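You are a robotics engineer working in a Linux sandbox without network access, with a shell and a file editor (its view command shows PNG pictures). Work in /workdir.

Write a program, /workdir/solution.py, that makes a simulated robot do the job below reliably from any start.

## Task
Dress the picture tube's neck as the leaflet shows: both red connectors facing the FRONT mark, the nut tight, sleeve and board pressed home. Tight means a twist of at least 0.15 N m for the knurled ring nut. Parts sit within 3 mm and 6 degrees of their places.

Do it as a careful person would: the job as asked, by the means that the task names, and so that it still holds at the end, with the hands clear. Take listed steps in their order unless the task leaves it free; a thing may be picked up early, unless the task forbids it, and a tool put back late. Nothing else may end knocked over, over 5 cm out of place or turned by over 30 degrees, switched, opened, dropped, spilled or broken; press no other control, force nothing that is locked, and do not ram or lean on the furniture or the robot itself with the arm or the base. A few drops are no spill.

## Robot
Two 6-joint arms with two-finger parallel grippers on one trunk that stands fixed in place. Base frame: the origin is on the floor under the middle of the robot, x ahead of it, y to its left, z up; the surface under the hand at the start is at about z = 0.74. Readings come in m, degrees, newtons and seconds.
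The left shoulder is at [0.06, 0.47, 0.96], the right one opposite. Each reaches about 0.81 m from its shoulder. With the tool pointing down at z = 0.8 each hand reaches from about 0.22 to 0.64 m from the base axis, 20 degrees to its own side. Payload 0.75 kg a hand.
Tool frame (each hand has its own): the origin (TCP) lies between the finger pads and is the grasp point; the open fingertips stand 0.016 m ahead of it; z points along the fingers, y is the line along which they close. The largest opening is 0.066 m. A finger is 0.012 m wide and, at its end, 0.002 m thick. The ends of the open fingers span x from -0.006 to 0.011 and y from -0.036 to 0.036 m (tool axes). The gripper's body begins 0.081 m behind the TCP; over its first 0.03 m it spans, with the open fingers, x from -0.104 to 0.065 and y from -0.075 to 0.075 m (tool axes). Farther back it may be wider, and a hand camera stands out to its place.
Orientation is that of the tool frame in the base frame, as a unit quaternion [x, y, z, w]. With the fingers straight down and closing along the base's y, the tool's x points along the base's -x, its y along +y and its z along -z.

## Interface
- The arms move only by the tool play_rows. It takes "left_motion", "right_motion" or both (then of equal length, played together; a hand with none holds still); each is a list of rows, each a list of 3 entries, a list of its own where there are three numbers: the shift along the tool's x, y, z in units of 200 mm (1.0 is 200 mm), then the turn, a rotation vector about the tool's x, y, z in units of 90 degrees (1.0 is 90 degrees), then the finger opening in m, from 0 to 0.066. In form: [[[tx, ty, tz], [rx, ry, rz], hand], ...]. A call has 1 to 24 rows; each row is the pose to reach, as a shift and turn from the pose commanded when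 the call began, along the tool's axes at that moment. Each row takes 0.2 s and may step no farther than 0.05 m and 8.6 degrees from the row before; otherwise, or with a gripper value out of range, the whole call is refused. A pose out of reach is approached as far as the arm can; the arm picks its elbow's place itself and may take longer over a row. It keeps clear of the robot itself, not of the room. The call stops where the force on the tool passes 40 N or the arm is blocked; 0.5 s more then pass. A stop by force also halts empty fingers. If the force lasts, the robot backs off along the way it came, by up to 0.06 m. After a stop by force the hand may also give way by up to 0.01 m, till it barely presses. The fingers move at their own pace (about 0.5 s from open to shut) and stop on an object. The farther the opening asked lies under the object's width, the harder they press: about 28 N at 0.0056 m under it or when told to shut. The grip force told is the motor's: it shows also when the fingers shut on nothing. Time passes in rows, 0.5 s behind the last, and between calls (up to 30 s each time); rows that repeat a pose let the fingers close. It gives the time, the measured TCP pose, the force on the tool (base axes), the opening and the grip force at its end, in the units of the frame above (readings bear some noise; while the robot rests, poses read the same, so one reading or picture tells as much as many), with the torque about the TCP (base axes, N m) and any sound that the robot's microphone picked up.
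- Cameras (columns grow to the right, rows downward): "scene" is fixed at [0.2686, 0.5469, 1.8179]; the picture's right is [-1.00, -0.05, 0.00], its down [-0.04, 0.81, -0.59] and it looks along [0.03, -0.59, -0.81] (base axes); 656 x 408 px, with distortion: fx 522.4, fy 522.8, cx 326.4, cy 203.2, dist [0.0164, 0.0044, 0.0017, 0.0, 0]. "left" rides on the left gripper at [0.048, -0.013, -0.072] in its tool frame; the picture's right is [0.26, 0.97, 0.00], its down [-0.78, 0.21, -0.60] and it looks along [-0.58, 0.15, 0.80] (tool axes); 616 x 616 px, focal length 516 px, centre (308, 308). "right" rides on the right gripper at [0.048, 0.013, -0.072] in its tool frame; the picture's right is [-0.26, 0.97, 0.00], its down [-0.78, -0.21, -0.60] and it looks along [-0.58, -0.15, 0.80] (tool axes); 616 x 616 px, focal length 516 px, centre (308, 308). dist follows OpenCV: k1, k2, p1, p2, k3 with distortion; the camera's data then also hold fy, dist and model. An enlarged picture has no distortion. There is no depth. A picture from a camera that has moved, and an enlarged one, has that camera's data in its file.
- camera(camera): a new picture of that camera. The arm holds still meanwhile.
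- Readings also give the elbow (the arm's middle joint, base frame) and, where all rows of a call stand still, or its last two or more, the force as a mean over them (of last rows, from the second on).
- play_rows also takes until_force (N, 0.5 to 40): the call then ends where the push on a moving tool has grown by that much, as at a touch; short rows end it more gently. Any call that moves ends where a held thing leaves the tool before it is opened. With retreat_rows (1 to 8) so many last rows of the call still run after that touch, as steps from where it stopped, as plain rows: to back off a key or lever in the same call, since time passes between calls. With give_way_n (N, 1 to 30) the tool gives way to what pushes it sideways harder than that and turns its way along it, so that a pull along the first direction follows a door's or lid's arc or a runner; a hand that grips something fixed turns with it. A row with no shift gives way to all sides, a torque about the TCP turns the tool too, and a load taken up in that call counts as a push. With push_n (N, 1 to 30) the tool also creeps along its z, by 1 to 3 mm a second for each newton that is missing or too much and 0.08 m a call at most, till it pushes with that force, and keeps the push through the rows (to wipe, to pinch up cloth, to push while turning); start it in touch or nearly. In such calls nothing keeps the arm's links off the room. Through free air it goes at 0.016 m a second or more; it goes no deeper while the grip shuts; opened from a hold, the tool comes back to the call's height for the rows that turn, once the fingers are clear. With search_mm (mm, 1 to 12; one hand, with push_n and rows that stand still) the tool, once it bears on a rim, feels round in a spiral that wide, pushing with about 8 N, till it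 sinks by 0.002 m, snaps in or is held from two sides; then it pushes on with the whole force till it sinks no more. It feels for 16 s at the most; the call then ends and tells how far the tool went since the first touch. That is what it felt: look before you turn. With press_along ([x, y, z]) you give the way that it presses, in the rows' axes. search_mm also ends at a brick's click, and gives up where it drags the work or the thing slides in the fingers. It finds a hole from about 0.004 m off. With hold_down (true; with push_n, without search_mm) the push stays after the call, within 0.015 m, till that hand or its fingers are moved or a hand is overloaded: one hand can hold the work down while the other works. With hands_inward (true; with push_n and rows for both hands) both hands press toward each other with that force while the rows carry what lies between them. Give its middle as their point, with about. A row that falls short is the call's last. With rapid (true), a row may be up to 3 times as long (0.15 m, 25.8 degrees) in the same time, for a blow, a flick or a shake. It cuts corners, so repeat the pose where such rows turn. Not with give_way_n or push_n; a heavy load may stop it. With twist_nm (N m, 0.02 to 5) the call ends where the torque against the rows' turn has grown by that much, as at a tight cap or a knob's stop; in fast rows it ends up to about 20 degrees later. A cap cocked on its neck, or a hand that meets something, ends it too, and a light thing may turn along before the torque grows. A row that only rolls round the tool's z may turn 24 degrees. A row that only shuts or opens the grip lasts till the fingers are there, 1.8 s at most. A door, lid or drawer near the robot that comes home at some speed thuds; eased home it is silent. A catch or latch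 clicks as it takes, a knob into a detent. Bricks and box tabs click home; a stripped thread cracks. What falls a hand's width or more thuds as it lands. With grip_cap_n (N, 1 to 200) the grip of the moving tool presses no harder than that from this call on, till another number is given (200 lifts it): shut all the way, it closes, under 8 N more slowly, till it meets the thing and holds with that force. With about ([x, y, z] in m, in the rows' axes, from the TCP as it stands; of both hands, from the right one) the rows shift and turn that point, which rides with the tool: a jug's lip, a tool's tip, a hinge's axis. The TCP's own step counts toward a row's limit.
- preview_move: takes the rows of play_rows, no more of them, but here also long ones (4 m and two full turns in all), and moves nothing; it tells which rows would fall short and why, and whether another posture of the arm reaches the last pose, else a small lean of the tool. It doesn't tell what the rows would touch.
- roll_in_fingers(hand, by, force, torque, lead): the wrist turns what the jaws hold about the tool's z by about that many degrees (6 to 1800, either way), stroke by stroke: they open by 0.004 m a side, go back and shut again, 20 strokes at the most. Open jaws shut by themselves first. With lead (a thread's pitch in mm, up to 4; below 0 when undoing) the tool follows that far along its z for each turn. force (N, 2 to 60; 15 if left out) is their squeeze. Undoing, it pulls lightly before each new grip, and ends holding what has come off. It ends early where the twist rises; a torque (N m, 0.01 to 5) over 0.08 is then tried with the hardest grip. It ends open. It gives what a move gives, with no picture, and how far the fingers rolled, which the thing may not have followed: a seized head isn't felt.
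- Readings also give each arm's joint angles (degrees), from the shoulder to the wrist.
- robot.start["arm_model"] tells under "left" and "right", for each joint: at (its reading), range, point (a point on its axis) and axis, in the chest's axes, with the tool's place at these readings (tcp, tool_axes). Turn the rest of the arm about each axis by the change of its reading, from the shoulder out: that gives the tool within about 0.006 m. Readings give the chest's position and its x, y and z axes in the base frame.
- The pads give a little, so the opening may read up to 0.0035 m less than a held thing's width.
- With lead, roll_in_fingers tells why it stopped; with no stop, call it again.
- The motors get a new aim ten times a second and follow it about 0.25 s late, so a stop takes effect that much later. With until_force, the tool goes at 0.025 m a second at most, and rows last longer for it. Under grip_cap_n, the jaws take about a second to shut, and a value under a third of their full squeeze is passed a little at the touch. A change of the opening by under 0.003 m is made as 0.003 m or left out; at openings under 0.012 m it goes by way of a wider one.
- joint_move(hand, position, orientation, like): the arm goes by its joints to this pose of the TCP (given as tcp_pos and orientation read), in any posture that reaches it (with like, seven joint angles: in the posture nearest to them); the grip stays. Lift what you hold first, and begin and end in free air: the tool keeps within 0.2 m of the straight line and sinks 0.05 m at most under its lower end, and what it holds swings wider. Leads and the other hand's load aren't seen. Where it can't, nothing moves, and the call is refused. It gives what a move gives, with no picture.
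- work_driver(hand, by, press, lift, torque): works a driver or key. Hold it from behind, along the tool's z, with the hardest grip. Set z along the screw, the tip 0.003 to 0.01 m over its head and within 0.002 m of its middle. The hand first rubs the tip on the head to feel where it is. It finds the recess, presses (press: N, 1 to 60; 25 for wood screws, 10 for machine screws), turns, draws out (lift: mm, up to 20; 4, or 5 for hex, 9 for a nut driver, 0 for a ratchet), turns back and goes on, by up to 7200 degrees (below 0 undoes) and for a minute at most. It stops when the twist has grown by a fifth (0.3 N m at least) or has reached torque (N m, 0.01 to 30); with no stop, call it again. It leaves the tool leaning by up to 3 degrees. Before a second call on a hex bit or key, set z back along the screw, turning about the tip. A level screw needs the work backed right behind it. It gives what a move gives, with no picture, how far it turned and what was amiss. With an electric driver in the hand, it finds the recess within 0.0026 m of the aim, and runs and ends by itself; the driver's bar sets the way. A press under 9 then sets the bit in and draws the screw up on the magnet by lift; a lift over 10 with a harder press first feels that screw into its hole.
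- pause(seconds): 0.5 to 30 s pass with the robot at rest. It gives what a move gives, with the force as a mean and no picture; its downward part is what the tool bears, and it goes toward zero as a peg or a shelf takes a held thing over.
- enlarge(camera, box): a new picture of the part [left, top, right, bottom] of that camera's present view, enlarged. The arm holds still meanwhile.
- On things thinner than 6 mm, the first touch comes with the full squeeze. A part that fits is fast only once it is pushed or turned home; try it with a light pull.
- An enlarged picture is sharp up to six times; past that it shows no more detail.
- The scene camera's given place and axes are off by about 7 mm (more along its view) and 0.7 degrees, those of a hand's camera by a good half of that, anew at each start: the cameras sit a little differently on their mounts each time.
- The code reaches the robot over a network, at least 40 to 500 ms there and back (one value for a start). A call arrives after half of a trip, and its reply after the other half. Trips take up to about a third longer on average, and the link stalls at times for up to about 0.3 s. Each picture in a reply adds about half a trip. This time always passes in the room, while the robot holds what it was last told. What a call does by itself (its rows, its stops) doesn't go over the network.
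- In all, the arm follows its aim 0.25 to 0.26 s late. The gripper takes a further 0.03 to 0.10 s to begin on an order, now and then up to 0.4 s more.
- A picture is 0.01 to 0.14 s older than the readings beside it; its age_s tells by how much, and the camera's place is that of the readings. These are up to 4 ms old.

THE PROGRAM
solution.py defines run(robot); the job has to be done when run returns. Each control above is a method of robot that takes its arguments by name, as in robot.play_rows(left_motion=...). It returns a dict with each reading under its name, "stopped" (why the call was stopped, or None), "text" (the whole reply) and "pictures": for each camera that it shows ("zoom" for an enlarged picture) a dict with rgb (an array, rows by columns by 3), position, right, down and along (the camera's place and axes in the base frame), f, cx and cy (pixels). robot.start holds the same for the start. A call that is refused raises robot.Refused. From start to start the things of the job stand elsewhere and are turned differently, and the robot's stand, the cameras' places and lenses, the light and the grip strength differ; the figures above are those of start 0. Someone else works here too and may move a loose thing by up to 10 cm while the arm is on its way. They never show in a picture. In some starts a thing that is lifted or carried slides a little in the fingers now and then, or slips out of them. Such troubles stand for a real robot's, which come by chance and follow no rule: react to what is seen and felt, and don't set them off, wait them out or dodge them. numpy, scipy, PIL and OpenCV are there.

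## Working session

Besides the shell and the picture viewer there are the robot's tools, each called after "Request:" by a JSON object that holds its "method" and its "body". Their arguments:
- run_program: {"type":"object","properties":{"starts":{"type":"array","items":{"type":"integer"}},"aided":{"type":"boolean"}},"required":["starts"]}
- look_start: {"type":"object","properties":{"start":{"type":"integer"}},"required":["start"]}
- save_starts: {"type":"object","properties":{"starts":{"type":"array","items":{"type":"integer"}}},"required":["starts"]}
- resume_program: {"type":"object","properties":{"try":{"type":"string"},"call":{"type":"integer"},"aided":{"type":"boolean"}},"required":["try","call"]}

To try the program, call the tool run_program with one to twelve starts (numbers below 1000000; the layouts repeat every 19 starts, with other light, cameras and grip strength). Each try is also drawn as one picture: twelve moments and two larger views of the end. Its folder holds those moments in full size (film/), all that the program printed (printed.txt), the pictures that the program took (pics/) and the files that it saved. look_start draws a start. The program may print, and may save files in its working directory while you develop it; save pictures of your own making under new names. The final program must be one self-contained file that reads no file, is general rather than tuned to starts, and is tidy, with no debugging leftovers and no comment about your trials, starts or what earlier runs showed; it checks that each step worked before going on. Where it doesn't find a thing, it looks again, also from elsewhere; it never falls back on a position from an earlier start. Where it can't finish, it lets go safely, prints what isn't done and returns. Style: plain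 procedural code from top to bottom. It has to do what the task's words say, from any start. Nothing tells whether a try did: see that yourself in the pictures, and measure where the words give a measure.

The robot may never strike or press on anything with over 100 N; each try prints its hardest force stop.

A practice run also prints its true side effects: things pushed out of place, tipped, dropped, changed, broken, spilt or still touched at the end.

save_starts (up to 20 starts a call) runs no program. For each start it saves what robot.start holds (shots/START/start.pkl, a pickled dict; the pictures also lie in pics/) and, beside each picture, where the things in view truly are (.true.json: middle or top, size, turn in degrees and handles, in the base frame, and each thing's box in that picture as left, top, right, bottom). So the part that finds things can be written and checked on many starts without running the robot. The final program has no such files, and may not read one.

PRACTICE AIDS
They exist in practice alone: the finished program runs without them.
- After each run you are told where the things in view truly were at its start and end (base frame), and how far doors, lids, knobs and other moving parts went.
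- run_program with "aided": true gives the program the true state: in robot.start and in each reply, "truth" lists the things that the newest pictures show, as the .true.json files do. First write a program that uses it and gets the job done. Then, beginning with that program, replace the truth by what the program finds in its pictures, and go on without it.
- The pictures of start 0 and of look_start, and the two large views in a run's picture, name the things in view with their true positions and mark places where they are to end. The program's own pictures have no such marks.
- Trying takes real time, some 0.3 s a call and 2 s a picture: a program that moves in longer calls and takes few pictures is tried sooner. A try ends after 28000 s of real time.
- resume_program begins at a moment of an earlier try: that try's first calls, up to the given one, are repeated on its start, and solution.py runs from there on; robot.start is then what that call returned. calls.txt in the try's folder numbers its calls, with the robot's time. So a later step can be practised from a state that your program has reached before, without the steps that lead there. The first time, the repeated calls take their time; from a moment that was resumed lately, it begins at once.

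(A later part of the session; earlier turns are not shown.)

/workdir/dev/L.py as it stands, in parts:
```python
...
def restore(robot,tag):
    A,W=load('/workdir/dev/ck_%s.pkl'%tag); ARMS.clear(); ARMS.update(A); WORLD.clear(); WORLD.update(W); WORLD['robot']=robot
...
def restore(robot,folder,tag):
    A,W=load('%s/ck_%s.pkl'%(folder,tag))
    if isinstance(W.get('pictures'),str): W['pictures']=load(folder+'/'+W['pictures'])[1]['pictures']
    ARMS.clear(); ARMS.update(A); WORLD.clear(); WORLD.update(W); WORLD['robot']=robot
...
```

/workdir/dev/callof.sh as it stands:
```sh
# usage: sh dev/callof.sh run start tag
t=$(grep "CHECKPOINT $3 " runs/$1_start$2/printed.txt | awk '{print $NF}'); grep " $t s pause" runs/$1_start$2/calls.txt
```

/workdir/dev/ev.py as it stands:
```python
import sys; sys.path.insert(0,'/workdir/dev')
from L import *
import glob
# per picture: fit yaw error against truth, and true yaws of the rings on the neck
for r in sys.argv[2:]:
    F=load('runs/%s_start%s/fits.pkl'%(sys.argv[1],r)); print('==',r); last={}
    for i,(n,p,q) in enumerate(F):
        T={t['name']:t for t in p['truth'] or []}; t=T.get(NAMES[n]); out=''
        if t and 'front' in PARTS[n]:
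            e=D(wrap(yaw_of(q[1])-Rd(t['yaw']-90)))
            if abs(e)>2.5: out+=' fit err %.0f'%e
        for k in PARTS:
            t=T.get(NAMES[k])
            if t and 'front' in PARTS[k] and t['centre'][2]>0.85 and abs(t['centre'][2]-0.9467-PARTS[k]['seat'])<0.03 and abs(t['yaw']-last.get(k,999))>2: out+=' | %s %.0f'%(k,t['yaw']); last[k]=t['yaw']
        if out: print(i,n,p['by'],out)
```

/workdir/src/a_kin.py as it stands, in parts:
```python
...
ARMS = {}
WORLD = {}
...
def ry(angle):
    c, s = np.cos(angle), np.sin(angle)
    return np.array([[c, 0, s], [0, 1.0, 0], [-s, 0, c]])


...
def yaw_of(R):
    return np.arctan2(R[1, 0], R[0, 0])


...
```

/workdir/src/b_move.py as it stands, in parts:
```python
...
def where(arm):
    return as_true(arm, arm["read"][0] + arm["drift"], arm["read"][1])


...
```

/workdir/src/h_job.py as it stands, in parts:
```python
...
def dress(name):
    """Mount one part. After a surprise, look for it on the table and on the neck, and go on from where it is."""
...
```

```bash
cd /workdir && cat log.sh; sh log.sh 034 42 'settle|feed|lower' | head -70; ls runs/034_start42 runs/034_start42/pics | head -40; ls dev
```

```text
# usage: sh log.sh run start [pattern to leave out]
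r=$(ls -d runs/$1_start$2); grep -v '^$' $r/printed.txt | grep -Ev "${3:-^ +(feed|lower)}" | sed "s/np.float64//g; s/  */ /g" | cut -c1-220; cp $r/shown.png pics/a.png 2>/dev/null
cradle score 1.4300802
cap rays [(0.22), (0.13), (0.13), (0.33), (0.36), (0.17), (0.09)]
cap rays [(0.22), (0.13), (0.13), (0.33), (0.36), (0.17), (0.09)]
cap rays [(0.14), (0.33), (0.09), (0.08), (0.39), (0.02), (0.38)]
cap [ 0.4556 -0.0104 0.9464] -179.8 other [ 0.6 0.2 -0.5]
found yoke [0.577 0.093 0.74 ] 0 votes 11.1
found sleeve [0.481 0.217 0.74 ] 0 votes 10.8
found orange ring [ 0.503 -0.329 0.758] 0 votes 12.1
found blue ring [ 0.549 -0.207 0.758] 0 votes 15.2
found green ring [ 0.527 -0.269 0.758] 0 votes 13.2
found nut [ 0.297 -0.159 0.74 ] 0 votes 8.2
found board [0.291 0.197 0.74 ] 0 votes 8.3
CHECKPOINT stock 188.6
leg yoke left lean 28 turn 270 cost 84 [0.38 0.16 0.7404]
#0 inspect yoke [2. 0.1 0.9] 0.5 agree 0.85
#1 inspect yoke [ 0.2 -0. 0. ] -0.1 agree 0.81
#2 held yoke [19.4 -2.1 46.2] moved [-0.9 -3.1 0.3] [-0.8 -0.3 0.8] agree 0.84 open 49.8
#3 held yoke [19.4 -2.2 46.1] moved [-0.1 -0. -0. ] [-0.7 -0.2 -1.3] agree 0.78 open 49.8
HEARD None stopped in row 4 (left hand): the held thing left the tool; the commanded pose is now the measured one 221.5
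Looking again: the left arm was stopped: stopped in row 4 (left hand): the held thing left the tool; the commanded pose is now the measured one.
TROUBLE ['dress', 'fetch', 'pick', 'move']
CHECKPOINT trouble1 222.7
TRUTH yoke [0.64, 0.088, 0.763] 126.0 tilt 0
found yoke [0.635 0.087 0.74 ] 0 votes 0.9
found sleeve [0.481 0.219 0.74 ] 0 votes 7.6
found orange ring [ 0.503 -0.331 0.758] 0 votes 10.4
found blue ring [ 0.549 -0.207 0.758] 0 votes 10.4
found green ring [ 0.527 -0.269 0.758] 0 votes 10.0
found nut [ 0.297 -0.159 0.74 ] 0 votes 7.8
found board [0.291 0.197 0.74 ] 0 votes 6.1
#4 on neck yoke [0. 0. 0.] [0. 0. 0.] agree 0.00
#5 on neck yoke [ 3.7 -5.3 35.7] [ 0.2 -0.3 -0.1] agree 0.02
#6 on neck yoke [ 1.3 1.6 45. ] [ 0. -0. -0.] agree 0.02
#7 on neck yoke [ 0.1 -0.1 75.3] [0.2 0. 0. ] agree 0.06
#8 on neck yoke [ 1.1 3.9 85.4] [ 0.1 -0.1 -99.4] agree 0.14
#9 on neck yoke [ -4.7 -0.7 110.8] [-0.4 -0.5 0.6] agree 0.11
Looking again: the yoke is not to be seen on the neck.
TROUBLE ['dress', 'make_sure', 'look_at_neck']
CHECKPOINT trouble2 328.0
TRUTH yoke [0.64, 0.088, 0.763] 126.0 tilt 0
found yoke [0.635 0.089 0.74 ] 0 votes 1.3
found sleeve [0.481 0.219 0.74 ] 0 votes 7.3
found orange ring [ 0.503 -0.331 0.758] 0 votes 9.4
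found blue ring [ 0.549 -0.207 0.758] 0 votes 9.7
found green ring [ 0.527 -0.269 0.758] 0 votes 9.3
found nut [ 0.297 -0.161 0.74 ] 0 votes 3.4
found board [0.291 0.197 0.74 ] 0 votes 2.1
#10 on neck yoke [0. 0. 0.] [0. 0. 0.] agree 0.00
#11 on neck yoke [ 1.6 -1.8 34.7] [-0.1 0.2 0. ] agree 0.03
#12 on neck yoke [ 1.5 1.4 45. ] [ 0. -0. -0.] agree 0.03
#13 on neck yoke [-1.4 0.3 75. ] [ -0.1 0. -119.9] agree 0.14
#14 on neck yoke [-3.1 2. 90.2] [ -0.8 -0.4 -123.1] agree 0.10
#15 on neck yoke [ 1.9 -1.6 111.1] [-0.4 0.3 0.7] agree 0.12
Looking again: the yoke is not to be seen on the neck.
TROUBLE ['dress', 'make_sure', 'look_at_neck']
CHECKPOINT trouble3 433.9
TRUTH yoke [0.64, 0.088, 0.763] 126.0 tilt 0
found yoke [0.635 0.087 0.74 ] 0 votes 0.9
found sleeve [0.481 0.219 0.74 ] 0 votes 7.7
found orange ring [ 0.503 -0.331 0.758] 0 votes 10.4
found blue ring [ 0.549 -0.207 0.758] 0 votes 10.3
found green ring [ 0.527 -0.269 0.758] 0 votes 9.9
found nut [ 0.297 -0.159 0.74 ] 0 votes 7.9
found board [0.291 0.199 0.74 ] 0 votes 6.1
#16 on neck yoke [0. 0. 0.] [0. 0. 0.] agree 0.00
#17 on neck yoke [ 3.3 -5.2 35.1] [ 0. -0. -0.] agree 0.02
#18 on neck yoke [ 0.9 -7.7 40. ] [ 0. -0. 0.] agree 0.02
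#19 on neck yoke [-0.5 0.4 75.1] [ 0. -0. 0.] agree 0.04
#20 on neck yoke [-3.6 1.6 92. ] [ 0. -0.5 -124.3] agree 0.10
#21 on neck yoke [ -2.5 0.5 114.9] [ 0.2 1.3 41.2] agree 0.12
runs/034_start42:
calls.txt
ck_stock.pkl
ck_trouble1.pkl
ck_trouble2.pkl
ck_trouble3.pkl
ck_trouble4.pkl
ck_trouble5.pkl
ck_trouble6.pkl
ck_trouble7.pkl
ck_trouble8.pkl
film
film.png
fits.pkl
pics
printed.txt
shown.png
solution.py

runs/034_start42/pics:
000_left.json
000_left.png
000_right.json
000_right.png
000_scene.json
000_scene.png
005_right.json
005_right.png
008_right.json
008_right.png
010_right.json
010_right.png
012_right.json
012_right.png
015_right.json
015_right.png
017_right.json
017_right.png
020_right.json
020_right.png
L.py
__pycache__
build.py
callof.sh
ck_board.pkl
ck_nut.pkl
common.py
core0.py
data.py
e1.py
e2.py
ev.py
exp.py
explib.py
kin.py
meas.py
mot0.py
sfm.py
src_v1
sub.py
sum.py
t1.py
t10.py
t2.py
t3.py
t4.py
t5.py
t6.py
t7.py
t8.py
t9.py
u1.py
u10.py
u11.py
u12.py
u2.py
u3.py
u4.py
u5.py
u6.py
u7.py
u8.py
u9.py
v1.py
v2.py
v3.py
v4.py
v5.py
v6.py
w19.pkl
w20.pkl
w21.pkl
w22.pkl
w23.pkl
w24.pkl
w26.pkl
w27.pkl
w28.pkl
w29.pkl
w30.pkl
w31.pkl
w32.pkl
w33.pkl
w34.pkl
w35.pkl
w36.pkl
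x1.py
x2.py
x3.py
x4.py
x5.py
```

```bash
cd /workdir && ls runs/034_start42/pics | grep png | sed -n 36,60p | tr '\n' ' '; cat runs/034_start42/calls.txt | sed -n 85,125p | cut -c1-150; cat dev/explib.py; cat dev/build.py
```

```text
080_right.png 081_zoom.png 084_right.png 085_zoom.png 090_left.png 091_zoom.png 093_left.png 094_zoom.png 097_left.png 098_zoom.png 100_left.png 101_zoom.png 104_left.png 105_zoom.png 107_left.png 108_zoom.png 111_left.png 112_zoom.png 119_zoom.png 123_zoom.png 129_zoom.png 132_zoom.png 135_scene.png 142_right.png 145_right.png 85 143.3 s camera
86 143.6 s enlarge
87 148.0 s play_rows
88 148.2 s camera
89 148.5 s enlarge
90 151.7 s play_rows
91 151.9 s camera
92 152.2 s enlarge
93 153.5 s play_rows
94 157.4 s play_rows
95 188.6 s pause
96 205.3 s play_rows
97 205.4 s enlarge
98 208.5 s play_rows
99 209.7 s play_rows
100 210.8 s play_rows
101 211.0 s enlarge
102 213.0 s play_rows
103 214.1 s play_rows
104 215.2 s play_rows
105 216.8 s play_rows
106 217.0 s enlarge
107 218.2 s play_rows
108 219.8 s play_rows
109 219.9 s enlarge
110 221.5 s play_rows
111 222.7 s pause
112 223.0 s camera
113 224.4 s play_rows
114 225.3 s play_rows
115 226.8 s play_rows
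116 228.3 s play_rows
117 232.0 s play_rows
118 234.2 s play_rows
119 234.3 s camera
120 237.6 s play_rows
121 237.8 s camera
122 239.7 s play_rows
123 239.8 s camera
124 242.3 s play_rows
125 242.5 s camera
import numpy as np, pickle
from scipy.spatial.transform import Rotation as Rot
DOWN=np.diag([-1.,1,-1])
LOG=[]
S={}
def note(r,tag=''):
    for k,v in r.items():
        if k not in('pictures',): S[k]=v
    LOG.append((tag,{k:v for k,v in r.items() if k!='pictures'},{c:{a:b for a,b in p.items() if a!='rgb'} for c,p in r.get('pictures',{}).items()}))
    return r
def pose(h): return np.array(S[h+'_tcp_pos']),Rot.from_quat(S[h+'_orientation']).as_matrix()
def ori(yaw,tilt=0):
    return Rot.from_euler('z',yaw,degrees=True).as_matrix()@Rot.from_euler('y',-tilt,degrees=True).as_matrix()@DOWN
OPEN={'left':0.066,'right':0.066}
def move(robot,h,p,R=None,step=0.04,hold=0,tag='move',**kw):
    p0,R0=pose(h)
    if R is None: R=R0
    d=R0.T@(np.array(p)-p0); w=Rot.from_matrix(R0.T@R).as_rotvec(degrees=True)
    n=int(max(1,np.ceil(np.linalg.norm(d)/step),np.ceil(np.linalg.norm(w)/8)))
    rows=[[list(d*k/n/0.2),list(w*k/n/90),OPEN[h]] for k in list(range(1,n+1))+[n]*hold]
    return note(robot.play_rows(**{h+'_motion':rows},**kw),tag)
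def rel(robot,h,d,w=(0,0,0),n=1,hold=0,tag='rel',**kw):
    p0,R0=pose(h)
    d=R0.T@np.array(d,float); w=R0.T@np.array(w,float)
    rows=[[list(d*k/n/0.2),list(w*k/n/90),OPEN[h]] for k in list(range(1,n+1))+[n]*hold]
    return note(robot.play_rows(**{h+'_motion':rows},**kw),tag)
def save(): pickle.dump(LOG,open('log.pkl','wb'))
TUBES={(0.333,-0.36):(0.352,-0.225),(0.317,-0.191):(0.43,-0.043),(0.383,-0.359):(0.412,-0.172),(0.394,-0.205):(0.406,-0.061),(0.3,-0.16):(0.477,-0.001),(0.288,-0.362):(0.352,-0.15),(0.437,-0.211):(0.457,-0.005),(0.232,-0.221):(0.381,-0.194),(0.289,-0.265):(0.406,-0.139),(0.269,-0.279):(0.423,-0.194),(0.268,-0.266):(0.339,-0.065),(0.523,-0.206):(0.501,-0.076),(0.351,-0.147):(0.339,-0.01),(0.322,-0.274):(0.37,-0.112),(0.267,-0.242):(0.41,-0.056),(0.244,-0.316):(0.341,-0.132),(0.235,-0.318):(0.355,-0.105),(0.3,-0.328):(0.361,-0.165),(0.356,-0.161):(0.41,-0.016)}
def truth(name):
    return [t for t in S['truth'] if t['name']==name][0]
def tube():
    n=np.array(truth('knurled ring nut')['centre'][:2])
    return np.array(TUBES[min(TUBES,key=lambda k:np.linalg.norm(n-k))])
SH={'left':np.array([0.06,0.47,0.96]),'right':np.array([0.06,-0.47,0.96])}
def reach(h,p,R): return np.linalg.norm(np.array(p)-0.2*R[:,2]-SH[h])
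def zoom(robot,h,X,r):
    p=note(robot.camera(camera=h),'pic')['pictures'][h]
    R=np.stack([p['right'],p['down'],p['along']],1); q=(np.array(X)-p['position'])@R
    u=q[:2]/q[2]*p['f']+[p['cx'],p['cy']]; s=max(52,r/q[2]*p['f'])
    u=np.clip(u,s,616-s)
    return note(robot.enlarge(camera=h,box=[int(u[0]-s),int(u[1]-s),int(u[0]-s)+int(2*s),int(u[1]-s)+int(2*s)]),'zoom')
def az(h,p): return np.degrees(np.arctan2(p[1]-SH[h][1],p[0]-SH[h][0]))
def dirv(a): return np.array([np.cos(np.radians(a)),np.sin(np.radians(a)),0])
import glob,re,sys
text=''.join(open(f).read() for f in sorted(glob.glob('/workdir/src/[a-y]_*.py')))
if sys.argv[1:2]==['dev']:
    helpers=open('/workdir/dev/L.py').read().split("exec(compile(open(_f).read(),_f,'exec'))\n")[1]
    text="import pickle,sys,time\nsys.path.insert(0,'/workdir/dev')\n"+text.replace('def run(robot)','def job(robot)')+helpers.replace('try: run(robot)','try: job(robot)')+'\nrun=dev_run\n'+''.join(open(f).read() for f in sys.argv[2:])
else:
    text=''.join(l for l in text.splitlines(True) if not re.match(r'\s*(say|show|state)\(',l) and not l.rstrip().endswith('# dev'))
compile(text,'solution.py','exec'); open('/workdir/solution.py','w').write(text); print(len(text.splitlines()),'lines')
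```

View /workdir/runs/034_start42/film.png

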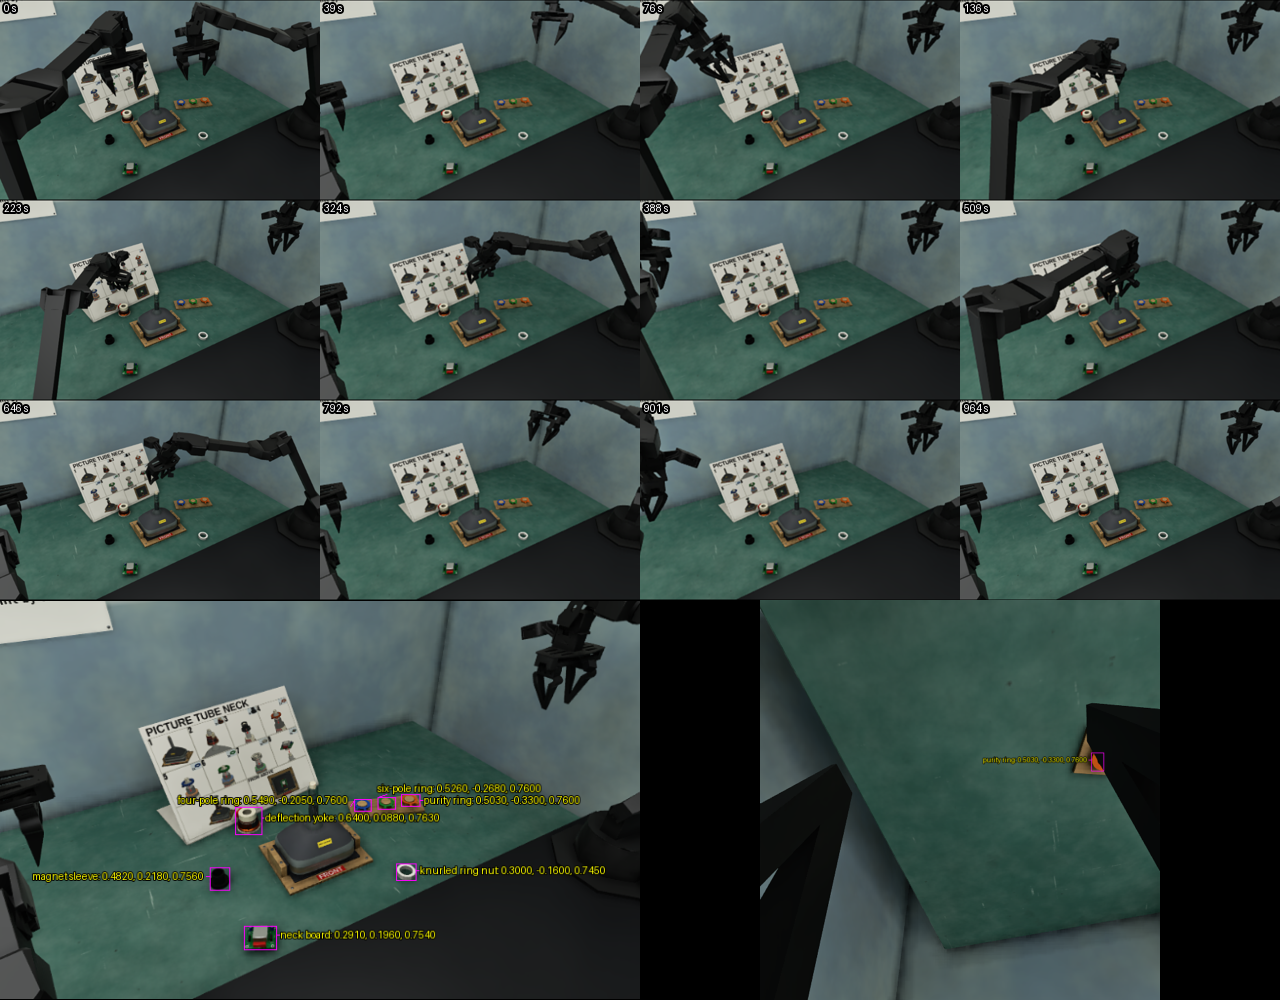

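```bash
cd /workdir && sh log.sh 034 44 'settle|feed|lower|cap rays' | head -120
```

```text
cradle score 1.3078353
cap [ 0.4606 -0.0122 0.9486] 179.7 other [ 0.4 0.2 -0.3]
found yoke [0.629 0.371 0.743] 0 votes 4.6
found sleeve [0.543 0.117 0.743] 0 votes 13.8
found orange ring [ 0.573 -0.317 0.761] 0 votes 12.0
found blue ring [ 0.571 -0.185 0.761] 0 votes 15.8
found green ring [ 0.573 -0.251 0.761] 0 votes 13.9
found nut [ 0.439 -0.211 0.743] 0 votes 11.2
found board [0.387 0.113 0.743] 0 votes 9.8
CHECKPOINT stock 179.0
leg yoke left lean -10 turn 180 cost 68 [0.34 0.2 0.7426]
#0 inspect yoke [ 0.7 -1. 2.3] 1.1 agree 0.78
#1 inspect yoke [-0.2 -0.2 -0. ] -0.1 agree 0.78
#2 held yoke [-5. -0.1 48.1] moved [ 1.7 -1.2 0.2] [-0.1 2. 0.8] agree 0.77 open 43.4
#3 held yoke [-5. -0.1 48. ] moved [-0. -0.1 -0.1] [ 0. -0.1 0.1] agree 0.75 open 43.4
#4 held yoke [-6.1 0.1 48.4] moved [-1.1 0.2 0.5] [-0. -1. -0.5] agree 0.82 open 43.4
leg yoke left lean 35 turn 160 cost 27 None
#5 inspect yoke [-0.8 -0.6 -1. ] -0.7 agree 0.96
#6 inspect yoke [-0.2 0.1 -0.2] -0.5 agree 0.91
#7 held yoke [25.6 -0.2 41.6] moved [ 0.6 0.2 -1. ] [0.6 0.6 0.4] agree 0.91 open 43.0
HEARD None stopped in row 4 (left hand): the held thing left the tool; the commanded pose is now the measured one 250.2
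Looking again: the yoke is not in the fingers.
TROUBLE ['dress', 'fetch', 'pick', 'inspect_held']
CHECKPOINT trouble1 251.3
TRUTH yoke [0.342, 0.191, 0.763] 98.0 tilt 0
found yoke [0.345 0.189 0.743] 0 votes 6.4
found sleeve [0.543 0.117 0.743] 0 votes 7.4
found orange ring [ 0.573 -0.317 0.761] 0 votes 8.7
found blue ring [ 0.571 -0.185 0.761] 0 votes 8.9
found green ring [ 0.573 -0.251 0.761] 0 votes 9.1
found nut [ 0.439 -0.213 0.743] 0 votes 8.6
found board [0.387 0.113 0.743] 0 votes 8.5
leg yoke left lean 0 turn 160 cost 59 [0.41 0.23 0.7426]
#8 inspect yoke [ 1.3 0.6 -0.6] 0.3 agree 0.96
#9 inspect yoke [-0.1 0.1 -0.4] 0.4 agree 0.93
#10 held yoke [ 0.9 0. 47.7] moved [ 0.7 -0.7 -0.6] [0.2 0.6 2.1] agree 0.83 open 42.5
#11 held yoke [ 0.8 0.1 47.7] moved [-0.1 0. -0. ] [-0. -0.2 0. ] agree 0.81 open 42.5
#12 held yoke [ 0.8 -0.1 47.6] moved [-0.1 -0.2 -0.1] [ 0.2 -0.1 -0. ] agree 0.75 open 42.5
leg yoke left lean 35 turn 160 cost 27 None
#13 inspect yoke [-0.4 -0.5 -0.2] 1.4 agree 0.93
#14 inspect yoke [-0.2 0.1 -0.1] -1.8 agree 0.86
#15 held yoke [25.3 -0.1 43.5] moved [ 0.4 0.5 -0.7] [-0.4 0.5 -0.2] agree 0.85 open 43.0
#16 held yoke [25.6 -0.3 43.1] moved [ 0.2 -0.2 -0.3] [0.5 0.1 0.3] agree 0.90 open 43.0
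#17 held yoke [25.8 -0.3 43. ] moved [ 0.3 0. -0.1] [-0. 0.3 0. ] agree 0.69 open 43.0
#18 held yoke [27.2 0.1 42. ] moved [ 1.4 0.4 -1. ] [-0.1 2.4 0.7] agree 0.54 open 43.0
bottom yoke 0.2 snapped False
#19 on neck yoke [-0.3 -0.1 0.7] [0.3 0.2 0.3] agree 0.57
CHECKPOINT yoke 462.4
leg sleeve left lean 28 turn 270 cost 32 None
#20 inspect sleeve [0.6 0.9 1.8] 0.0 agree 0.82
#21 inspect sleeve [-0. 0.1 -0.1] -0.0 agree 0.74
#22 held sleeve [11.7 0. 28.8] moved [-0. 0.6 0.1] [-0.2 0.2 0.1] agree 0.79 open 27.8
#23 held sleeve [11.7 0. 28.8] moved [ 0. -0. -0.] [ 0.1 0.1 -0. ] agree 0.79 open 27.8
#24 held sleeve [11.7 0. 28.8] moved [0. 0. 0.] [-0.1 -0. 0. ] agree 0.81 open 27.8
HEARD snap None 507.4
bottom sleeve -3.6 snapped True
#25 on neck sleeve [-0.3 0.8 0.4] [ 1.6 1.2 -0. ] agree 0.51
CHECKPOINT sleeve 525.7
leg orange ring right lean 21 turn 210 cost 30 None
#26 inspect orange ring [1.2 0.4 0.4] -3.0 agree 0.58
#27 inspect orange ring [-0.3 -0.1 0.5] -0.0 agree 0.51
#28 held orange ring [ 1.4 0.3 15.6] moved [-0.1 -0.2 0. ] [-0.2 -0.5 -2. ] agree 0.50 open 43.0
#29 held orange ring [ 1.1 0.2 16.1] moved [-0.3 -0.1 0.5] [-0.1 -0.6 0.4] agree 0.69 open 43.0
#30 held orange ring [ 0.9 0.2 16.4] moved [-0.2 -0. 0.3] [-1.6 -0.4 -4.9] agree 0.72 open 42.7
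#31 held orange ring [ 0.5 -0.1 16.9] moved [-0.4 -0.3 0.4] [-0.6 -2. 0.1] agree 0.45 open 42.7
bottom orange ring -0.1 snapped False
#32 on neck orange ring [-0. 0.5 0.6] [ 0.1 -0.3 0. ] agree 0.50
CHECKPOINT orange 584.2
leg blue ring right lean 35 turn 170 cost 51 None
#33 inspect blue ring [-0.8 0.6 1. ] -1.7 agree 0.59
#34 inspect blue ring [0.3 0.1 0. ] -0.3 agree 0.58
#35 held blue ring [ 2.3 0.2 17. ] moved [-0.9 0.7 1.1] [-1.3 -0.7 -2. ] agree 0.60 open 41.8
#36 held blue ring [ 2.3 0.2 17. ] moved [-0.1 -0. 0.1] [ 0.1 -0.3 -0.2] agree 0.66 open 41.8
HEARD None stopped in row 7 (right hand): the held thing left the tool; the commanded pose is now the measured one 603.1
Looking again: the right arm was stopped: stopped in row 7 (right hand): the held thing left the tool; the commanded pose is now the measured one.
TROUBLE ['dress', 'fetch', 'pick', 'move']
CHECKPOINT trouble2 604.2
TRUTH blue ring [0.56, -0.177, 0.761] -103.0 tilt 24
found blue ring [ 0.567 -0.179 0.761] 0 votes 6.1
found green ring [ 0.573 -0.249 0.761] 0 votes 7.7
found nut [ 0.439 -0.213 0.743] 0 votes 8.3
found board [0.387 0.113 0.743] 0 votes 8.5
leg blue ring right lean 28 turn 180 cost 39 None
#37 inspect blue ring [-1.1 0.1 -0.3] -4.2 agree 0.22
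Looking again: the blue ring is not where it was.
TROUBLE ['dress', 'fetch', 'pick', 'inspect']
CHECKPOINT trouble3 697.1
TRUTH blue ring [0.56, -0.177, 0.761] -103.0 tilt 24
found blue ring [ 0.567 -0.179 0.761] 0 votes 6.5
found green ring [ 0.573 -0.249 0.761] 0 votes 8.2
found nut [ 0.439 -0.213 0.743] 0 votes 7.7
found board [0.389 0.111 0.743] 0 votes 1.8
leg blue ring right lean 28 turn 180 cost 39 None
#38 inspect blue ring [-1.7 -0.4 0.5] -2.4 agree 0.23
Looking again: the blue ring is not where it was.
TROUBLE ['dress', 'fetch', 'pick', 'inspect']
CHECKPOINT trouble4 790.6
TRUTH blue ring [0.56, -0.177, 0.761] -103.0 tilt 24
found blue ring [ 0.567 -0.179 0.761] 0 votes 6.6
found green ring [ 0.573 -0.249 0.761] 0 votes 8.6
found nut [ 0.439 -0.213 0.743] 0 votes 8.5
found board [0.387 0.113 0.743] 0 votes 8.6
leg blue ring right lean 28 turn 180 cost 39 None
#39 inspect blue ring [ 1. -0.7 -0.7] -4.1 agree 0.23
Looking again: the blue ring is not where it was.
TROUBLE ['dress', 'fetch', 'pick', 'inspect']
CHECKPOINT trouble5 883.5
TRUTH blue ring [0.56, -0.177, 0.761] -103.0 tilt 24
found blue ring [ 0.567 -0.179 0.761] 0 votes 6.4
found green ring [ 0.573 -0.249 0.761] 0 votes 8.2
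found nut [ 0.439 -0.213 0.743] 0 votes 7.6
found board [0.387 0.113 0.743] 0 votes 1.8
leg blue ring right lean 28 turn 180 cost 39 None
#40 inspect blue ring [-0.9 0.3 -0.5] -3.1 agree 0.23
Looking again: the blue ring is not where it was.
TROUBLE ['dress', 'fetch', 'pick', 'inspect']
CHECKPOINT trouble6 977.1
TRUTH blue ring [0.56, -0.177, 0.761] -103.0 tilt 24
found blue ring [ 0.567 -0.179 0.761] 0 votes 6.6
found green ring [ 0.573 -0.249 0.761] 0 votes 8.5
```

```bash
cd /workdir && sh log.sh 034 56 'settle|feed|lower|cap rays' | grep -A32 'CHECKPOINT nut' ; sh log.sh 034 26 'feed|lower|cap rays' | grep -A45 'CHECKPOINT stock'
```

```text
CHECKPOINT nut 900.3
leg board left lean 0 turn 0 cost 52 [0.42 0.23 0.7398]
#47 inspect board [-1.1 -0.7 1.5] -1.6 agree 0.72
leg board left lean 0 turn 0 cost 52 [0.42 0.23 0.7398]
#48 inspect board [ 0.1 0. -0.3] 0.0 agree 0.71
leg board left lean 0 turn 0 cost 52 [0.42 0.23 0.7398]
#49 inspect board [ 0. -0.1 0.5] 0.0 agree 0.72
leg board left lean 0 turn 0 cost 52 [0.42 0.23 0.7398]
#50 inspect board [-0.1 -0.1 -0.3] -0.0 agree 0.72
leg board left lean 0 turn 0 cost 52 [0.42 0.23 0.7398]
#51 inspect board [0. 0.2 0.2] 0.0 agree 0.71
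leg board left lean 0 turn 0 cost 52 [0.42 0.23 0.7398]
#52 inspect board [ 0.1 -0.2 -0.3] -0.0 agree 0.72
Looking again: no good grip on the board came about.
TROUBLE ['dress', 'fetch']
CHECKPOINT trouble2 998.1
TRUTH board [0.356, 0.277, 0.754] -104.0 tilt 0
found board [0.357 0.277 0.74 ] 0 votes 8.3
leg board left lean 0 turn 0 cost 52 [0.36 0.16 0.7398]
#53 inspect board [-1.1 -0.5 1.2] -1.6 agree 0.72
leg board left lean 0 turn 0 cost 52 [0.36 0.16 0.7398]
#54 inspect board [-0. -0.2 0.4] -0.0 agree 0.72
leg board left lean 0 turn 0 cost 52 [0.36 0.16 0.7398]
#55 inspect board [-0. 0.1 0. ] -0.0 agree 0.72
leg board left lean 0 turn 0 cost 52 [0.36 0.16 0.7398]
#56 inspect board [ 0.2 -0.1 0.1] 0.0 agree 0.72
leg board left lean 0 turn 0 cost 52 [0.36 0.16 0.7398]
#57 inspect board [-0.1 -0.1 -0.3] 0.0 agree 0.71
leg board left lean 0 turn 0 cost 52 [0.36 0.16 0.7398]
#58 inspect board [-0.1 0. 0. ] 0.0 agree 0.72
Looking again: no good grip on the board came about.
TROUBLE ['dress', 'fetch']
CHECKPOINT trouble3 1168.8
CHECKPOINT stock 143.3
leg yoke right lean 0 turn 180 cost 3 None
#0 inspect yoke [-0.2 0.4 1.3] -0.3 agree 0.83
#1 inspect yoke [-0.1 -0.2 -0.2] -0.3 agree 0.86
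#2 held yoke [-0.2 0.4 47.3] moved [ 0.8 -0. -0.3] [-0.1 0.4 -0.1] agree 0.80 open 43.5
HEARD None stopped in row 4 (right hand): the held thing left the tool; the commanded pose is now the measured one 157.6
Looking again: the yoke is not in the fingers.
TROUBLE ['dress', 'fetch', 'pick', 'inspect_held']
CHECKPOINT trouble1 158.6
TRUTH yoke [0.542, -0.273, 0.763] -121.0 tilt 0
found yoke [ 0.549 -0.271 0.742] 0 votes 5.8
found sleeve [ 0.645 -0.151 0.742] 0 votes 6.5
found orange ring [ 0.255 -0.493 0.76 ] 0 votes 4.8
found blue ring [ 0.297 -0.367 0.76 ] 0 votes 8.3
found green ring [ 0.277 -0.429 0.76 ] 0 votes 6.1
found nut [ 0.241 -0.219 0.742] 0 votes 4.1
found board [0.465 0.089 0.742] 0 votes 9.0
leg yoke right lean 0 turn 180 cost 6 None
#3 inspect yoke [0.3 0.7 1.3] -0.2 agree 0.86
#4 inspect yoke [ 0.2 -0.2 -0.4] -0.3 agree 0.89
#5 held yoke [ 0.6 0.3 48.1] moved [ 0.3 1.2 -0.5] [-0.1 0.3 -0.3] agree 0.79 open 43.5
#6 held yoke [ 0.6 0.3 48. ] moved [-0. -0. -0.] [ 0. -0.1 -0. ] agree 0.72 open 43.5
#7 held yoke [ 0.6 0.3 48.1] moved [0.1 0. 0. ] [-0.1 0.1 0. ] agree 0.69 open 43.5
#8 held yoke [ 0.9 0.4 48.1] moved [0.2 0.1 0. ] [-0.1 0.3 0.1] agree 0.56 open 43.5
bottom yoke 0.3 snapped False
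#9 on neck yoke [0.6 1.4 0.4] [ 0.7 0.2 -0.2] agree 0.68
CHECKPOINT yoke 295.1
leg sleeve right lean 35 turn 40 cost 31 None
#10 inspect sleeve [ 2.8 -0.1 1.7] 0.0 agree 0.83
leg sleeve right lean 35 turn 20 cost 31 None
#11 inspect sleeve [0. 0.3 0.1] -0.0 agree 0.79
#12 inspect sleeve [ 0. 0.2 -0.5] 0.0 agree 0.82
#13 held sleeve [14.8 0.3 27. ] moved [ 0.6 -0.2 0.1] [ 0.1 0.1 -0.1] agree 0.64 open 27.8
#14 held sleeve [14.6 0.2 27.2] moved [-0.2 -0.1 0.2] [ 0. -0.1 -0. ] agree 0.70 open 27.8
#15 held sleeve [12.2 -0.4 31.4] moved [-2.4 -0.6 4.2] [ 0.6 -6.1 -0.5] agree 0.38 open 27.8
HELD UP sleeve -21.7
#16 held sleeve [ 9.2 0.3 31.7] moved [-3. 0.7 0.3] [-1.5 -7.7 0.5] agree 0.44 open 27.3
HEARD snap None 370.6
bottom sleeve -1.7 snapped True
#17 on neck sleeve [-0.3 -1. 0.8] [-0.6 -0.1 0. ] agree 0.56
CHECKPOINT sleeve 381.7
leg orange ring right lean -10 turn 190 cost 54 [ 0.48 -0.31 0.7422]
#18 inspect orange ring [-0.7 0.7 -0.7] 1.6 agree 0.68
#19 inspect orange ring [ 0.4 0.1 -0.6] 0.6 agree 0.60
#20 held orange ring [-0.9 0.4 11.9] moved [-0.2 0.3 -1.8] [-1.3 -8.1 -0.1] agree 0.54 open 41.8
#21 held orange ring [-1.2 0.1 14.2] moved [-0.3 -0.2 2.2] [1.3 7. 0.4] agree 0.79 open 41.8
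```

```bash
cd /workdir && sh log.sh 034 23 'feed|lower|cap rays' | sed -n '/CHECKPOINT green/,/CHECKPOINT nut/p' | cut -c1-250; python3 dev/ev.py 034 23 49; cat dev/exp.py; sed -n '/^def restore/,$p' dev/L.py
```

```text
CHECKPOINT green 696.8
leg nut right lean 21 turn 290 cost 15 None
#42 inspect nut [ 0.4 0.6 -0.1] -0.0 agree 0.96
#43 inspect nut [ 0.3 0.1 -0.1] 0.0 agree 0.97
#44 held nut [ 4.2 0.2 19.7] moved [ 0.1 -0.5 -0.3] [-0. 0. 0.] agree 0.98 open 39.9
#45 held nut [ 4.2 0.2 19.7] moved [ 0. 0. -0.1] [-0.1 0. 0. ] agree 0.83 open 39.9
#46 held nut [ 4.4 0.2 19.7] moved [0.2 0. 0. ] [ 0.1 0.3 -0. ] agree 0.53 open 39.3
bottom nut 5.1 snapped False
#47 on neck nut [-0.1 -0.2 5.1] [ 0.2 -0.2 -0. ] agree 0.76
stroke [ 35. 100. 100.]
 stroke [0.12 0.14 0.1 0.02 0.05 0.05 0.08 0.09 0.13] [ -6.4 0.8 -24.2] lag [ 0.5 -3.7 -1.1] 0.4 F [-1. -6. -3.] o 39.3
 stroke [0.09 0.1 0.07 0.05 0.05 0.13 0.08 0.08 0.11] [ -7.2 1.2 -23.3] lag [-0. -2.5 -0.9] -0.4 F [-2. -6. 1.] o 39.9
 stroke [0.11 0.08 0.06 0.07 0.12 0.14 0.13 0.09 0.12] [ -7.2 0.1 -24.4] lag [-0.4 -2.8 0.6] -0.8 F [-2. -7. -1.] o 39.6
 stroke [0.09 0.09 0.05 0.04 0.09 0.08 0.12 0.12 0.09] [ -5.9 -0.2 -23.8] lag [-0.5 -2.5 1.3] -0.4 F [-2. -6. 1.] o 39.3
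 stroke [ 0.13 0.13 0.1 -0.05 0.02 0.07 0.11 0.12 0.08] [ -6.5 0. -22.5] lag [-0.3 -4.6 -1. ] -0.6 F [-6. -9. -1.] o 38.9
 stroke [0.1 0.11 0.04 0.09 0.11 0.19 0.16 0.14 0.2 ] [ -6.5 -0. -25.1] lag [-1. -2.3 0.1] 0.3 F [-1. -5. -0.] o 39.9
 stroke [ 0.12 0.1 0.09 0.06 -0.01 0.05 0.1 0.13 0.11] [ -7.2 -0.1 -23.4] lag [ 0.1 -3.8 -1.4] -0.3 F [-2. -7. -3.] o 38.6
 stroke [ 0.12 0.09 0.09 -0.01 0.05 0.07 0.15 0.12 0.13] [ -6.5 -0.2 -23.8] lag [-0.2 -5.2 -2. ] -0.6 F [-3. -8. -4.] o 39.9
 stroke [0.15 0.15 0.14 0.12 0.1 0.06 0. 0.06 0.06 0.09 0.14] [ -7. 0.6 -23.9] lag [ 0.2 -5.6 -1.9] 0.2 F [-3. -7. -4.] o 39.3
 stroke [0.11 0.1 0.03 0.05 0.06 0.09 0.08 0.16] [ -6.1 0.7 -23.1] lag [-0.6 -2.4 0.6] 0.7 F [-1. -6. -2.] o 39.9
 stroke [0.17 0.16 0.11 0.3 0.35 0.14 0.45] [ -3.4 -5.5 -22.4] lag [ -1.2 -1.8 -10.7] 1.1 F [5. 4. 1.] o 38.6
#48 on neck nut [-0. -0.1 0.2] [ 0.2 -0.2 -0. ] agree 0.81
CHECKPOINT nut 1056.0
== 23
14 yoke look_at_neck  | yoke -89
26 orange ring inspect_held  | orange ring -90
33 blue ring inspect_held  | blue ring -89
40 green ring inspect_held  | green ring -89
48 nut look_at_neck  | blue ring -97 | green ring 175
53 board inspect_held  | board 10
61 board look_at_neck  | board -88
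== 49
9 yoke inspect_held  fit err 3
11 yoke inspect_held  fit err -5
12 yoke inspect_held  fit err -5
15 yoke look_at_neck  | yoke -97
18 yoke look_at_neck  | yoke -90
39 orange ring inspect_held  | orange ring -84
40 orange ring look_at_neck  | orange ring -90
46 blue ring inspect_held  | blue ring -90
53 green ring inspect_held  | green ring -90
61 nut look_at_neck  | green ring -126
75 board look_at_neck  | board -89
def rings(tag):
    r=WORLD['robot'].camera(camera='right'); a=ARMS['right']
    print('   >>',tag,((where(a)[0]-WORLD['tube'][0])*1000).round(1),[(t['name'][:3],t['yaw'],t['centre'][2]) for t in r['truth'] if 'ring' in t['name']])
def job(robot):
    global play
    restore(robot,'/workdir/runs/032_start41','green')
    t0=tighten
    def t(arm):
        global play
        p0=play
        def p(arm,poses,**k):
            r=p0(arm,poses,**k); f=sys._getframe(1); n=f.f_code.co_name+' '+f.f_back.f_code.co_name
            if n!='glide tighten' or len(poses)>5: rings(n)
            return r
        play=p
        try: t0(arm)
        finally: play=p0
    globals()['tighten']=t
    dress('nut')
def restore(robot,tag):
    A,W=load('/workdir/dev/ck_%s.pkl'%tag); ARMS.clear(); ARMS.update(A); WORLD.clear(); WORLD.update(W); WORLD['robot']=robot
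QUIET=set()
def say(*a):
    if a[0].strip() not in QUIET: print(*a)
QUIET={'settle'}
def state(arm,tag=''):
    p,R=where(arm); a,Ra=as_true(arm,*arm['aim']); cap=WORLD['tube'][0]
    print('  ',tag,((p-cap)*1000).round(1),'lag',((p-a)*1000).round(1),D(turn_of(R@Ra.T))[2].round(1),'F',arm['force'].round(0),'o %.1f'%(arm['opening']*1000))
def show(model,pic,pose,name=''):
    SHOWN.append(cv2.putText(cv2.resize(draw(model,pic,pose),(308,308),interpolation=cv2.INTER_AREA),str(len(SHOWN)),(3,15),0,0.5,(255,255,0),1))
    FITS.append((name,dict({k:v for k,v in pic.items() if k!='arm'},truth=TRUTH[0],by=sys._getframe(1).f_code.co_name),pose)); print('#%d'%(len(SHOWN)-1),end='')
def snap(tag):
    r=note(WORLD['robot'].pause(seconds=0.5)); print('CHECKPOINT',tag,r['time'])
    W={k:v for k,v in WORLD.items() if k!='robot'}
    if 'pictures' in W: W['pictures']=[{k:v for k,v in p.items() if k not in('looks','spots','matches','arm')} for p in W['pictures']]
    if PICS.get('id')==id(WORLD.get('pictures')): W['pictures']=PICS['fn']
    else: PICS.update(id=id(WORLD.get('pictures')),fn='ck_%s.pkl'%tag)
    dump((ARMS,W),'ck_%s.pkl'%tag)
PICS={}
def restore(robot,folder,tag):
    A,W=load('%s/ck_%s.pkl'%(folder,tag))
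    if isinstance(W.get('pictures'),str): W['pictures']=load(folder+'/'+W['pictures'])[1]['pictures']
    ARMS.clear(); ARMS.update(A); WORLD.clear(); WORLD.update(W); WORLD['robot']=robot
def told(name):
    r=WORLD['robot'].camera(camera='scene')
    for t in r.get('truth') or []:
        if t['name']==NAMES[name]: print('TRUTH',name,t['centre'],t['yaw'],'tilt',t['tilt'])
def mounted(name): snap(name.split()[0])
TROUBLES=[]
def trouble(name,e):
    import traceback; print('TROUBLE',[f.name for f in traceback.extract_tb(e.__traceback__)])
    TROUBLES.append(name); snap('trouble%d'%len(TROUBLES)); told(name)
def dev_run(robot):
    import traceback
    try: run(robot)
    except Exception: print('CRASH',traceback.format_exc())
    finally: finish(8,1)
TRUTH=[None]
```

```bash
cd /workdir && cat > dev/exp.py <<'EOF'
def rings(tag):
    r=WORLD['robot'].camera(camera='scene'); a=[a for a in ARMS.values() if where(a)[0][2]<1.02][0]
    p,R=where(a); tip=p+0.016*R[:,2]; low=min((tip+s*0.006*R[:,0])[2] for s in (-1,1))-WORLD['tube'][0][2]
    print('   >>',tag,'low %.1f'%(low*1000),'head %.0f'%np.degrees(yaw_of(R@ry(np.pi))),'F',a['force'].round(0),'T %.2f'%a['torque'][2],[(t['name'][:3],t['yaw'],t['centre'][2]) for t in r['truth'] if t['name'][:3] in('six','knu')])
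def job(robot):
    global play
    restore(robot,'/workdir/runs/034_start23','green')
    t0=tighten
    def t(arm):
        global play
        p0=play
        def p(arm,poses,**k):
            r=p0(arm,poses,**k); f=sys._getframe(1); n=f.f_code.co_name+' '+f.f_back.f_code.co_name
            rings(n)
            return r
        play=p
        try: t0(arm)
        finally: play=p0
    globals()['tighten']=t
    dress('nut')
EOF
python3 dev/build.py dev dev/exp.py; sh dev/callof.sh 034 23 green
```

```text
1412 lines
415 696.8 s pause
```

Request:
{"method": "resume_program", "body": {"try": "034_start23", "call": 415, "aided": true}}

```text
start 23: the program ran to its end; ended at 1177 s after 463 calls; force stops 0; side effects: none; picture: runs/035_start23/film.png
truly, at the start (base frame, m): deflection yoke middle [0.581, 0.093, 0.763], turned 124.0 degrees; purity ring middle [0.503, -0.33, 0.76], turned -95.0 degrees; four-pole ring middle [0.549, -0.205, 0.76], turned -130.0 degrees; six-pole ring middle [0.526, -0.268, 0.76], turned -105.0 degrees; magnet sleeve middle [0.482, 0.218, 0.756], turned -32.0 degrees; knurled ring nut middle [0.3, -0.16, 0.745], turned -156.0 degrees; neck board middle [0.291, 0.196, 0.754], turned -118.0 degrees
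truly, at the end (base frame, m): deflection yoke middle [0.458, -0.011, 0.856], turned -89.0 degrees; purity ring middle [0.455, -0.01, 0.891], turned -94.0 degrees; four-pole ring middle [0.455, -0.008, 0.895], turned -128.0 degrees; six-pole ring middle [0.459, -0.013, 0.899], turned 28.0 degrees; magnet sleeve middle [0.458, -0.01, 0.896], turned -13.0 degrees; knurled ring nut middle [0.458, -0.01, 0.907], turned -38.0 degrees; neck board middle [0.291, 0.196, 0.754], turned -118.0 degrees; leaflet middle [0.774, 0.06, 0.873], turned -79.0 degrees; peg board middle [0.53, -0.269, 0.752], turned -110.0 degrees
```

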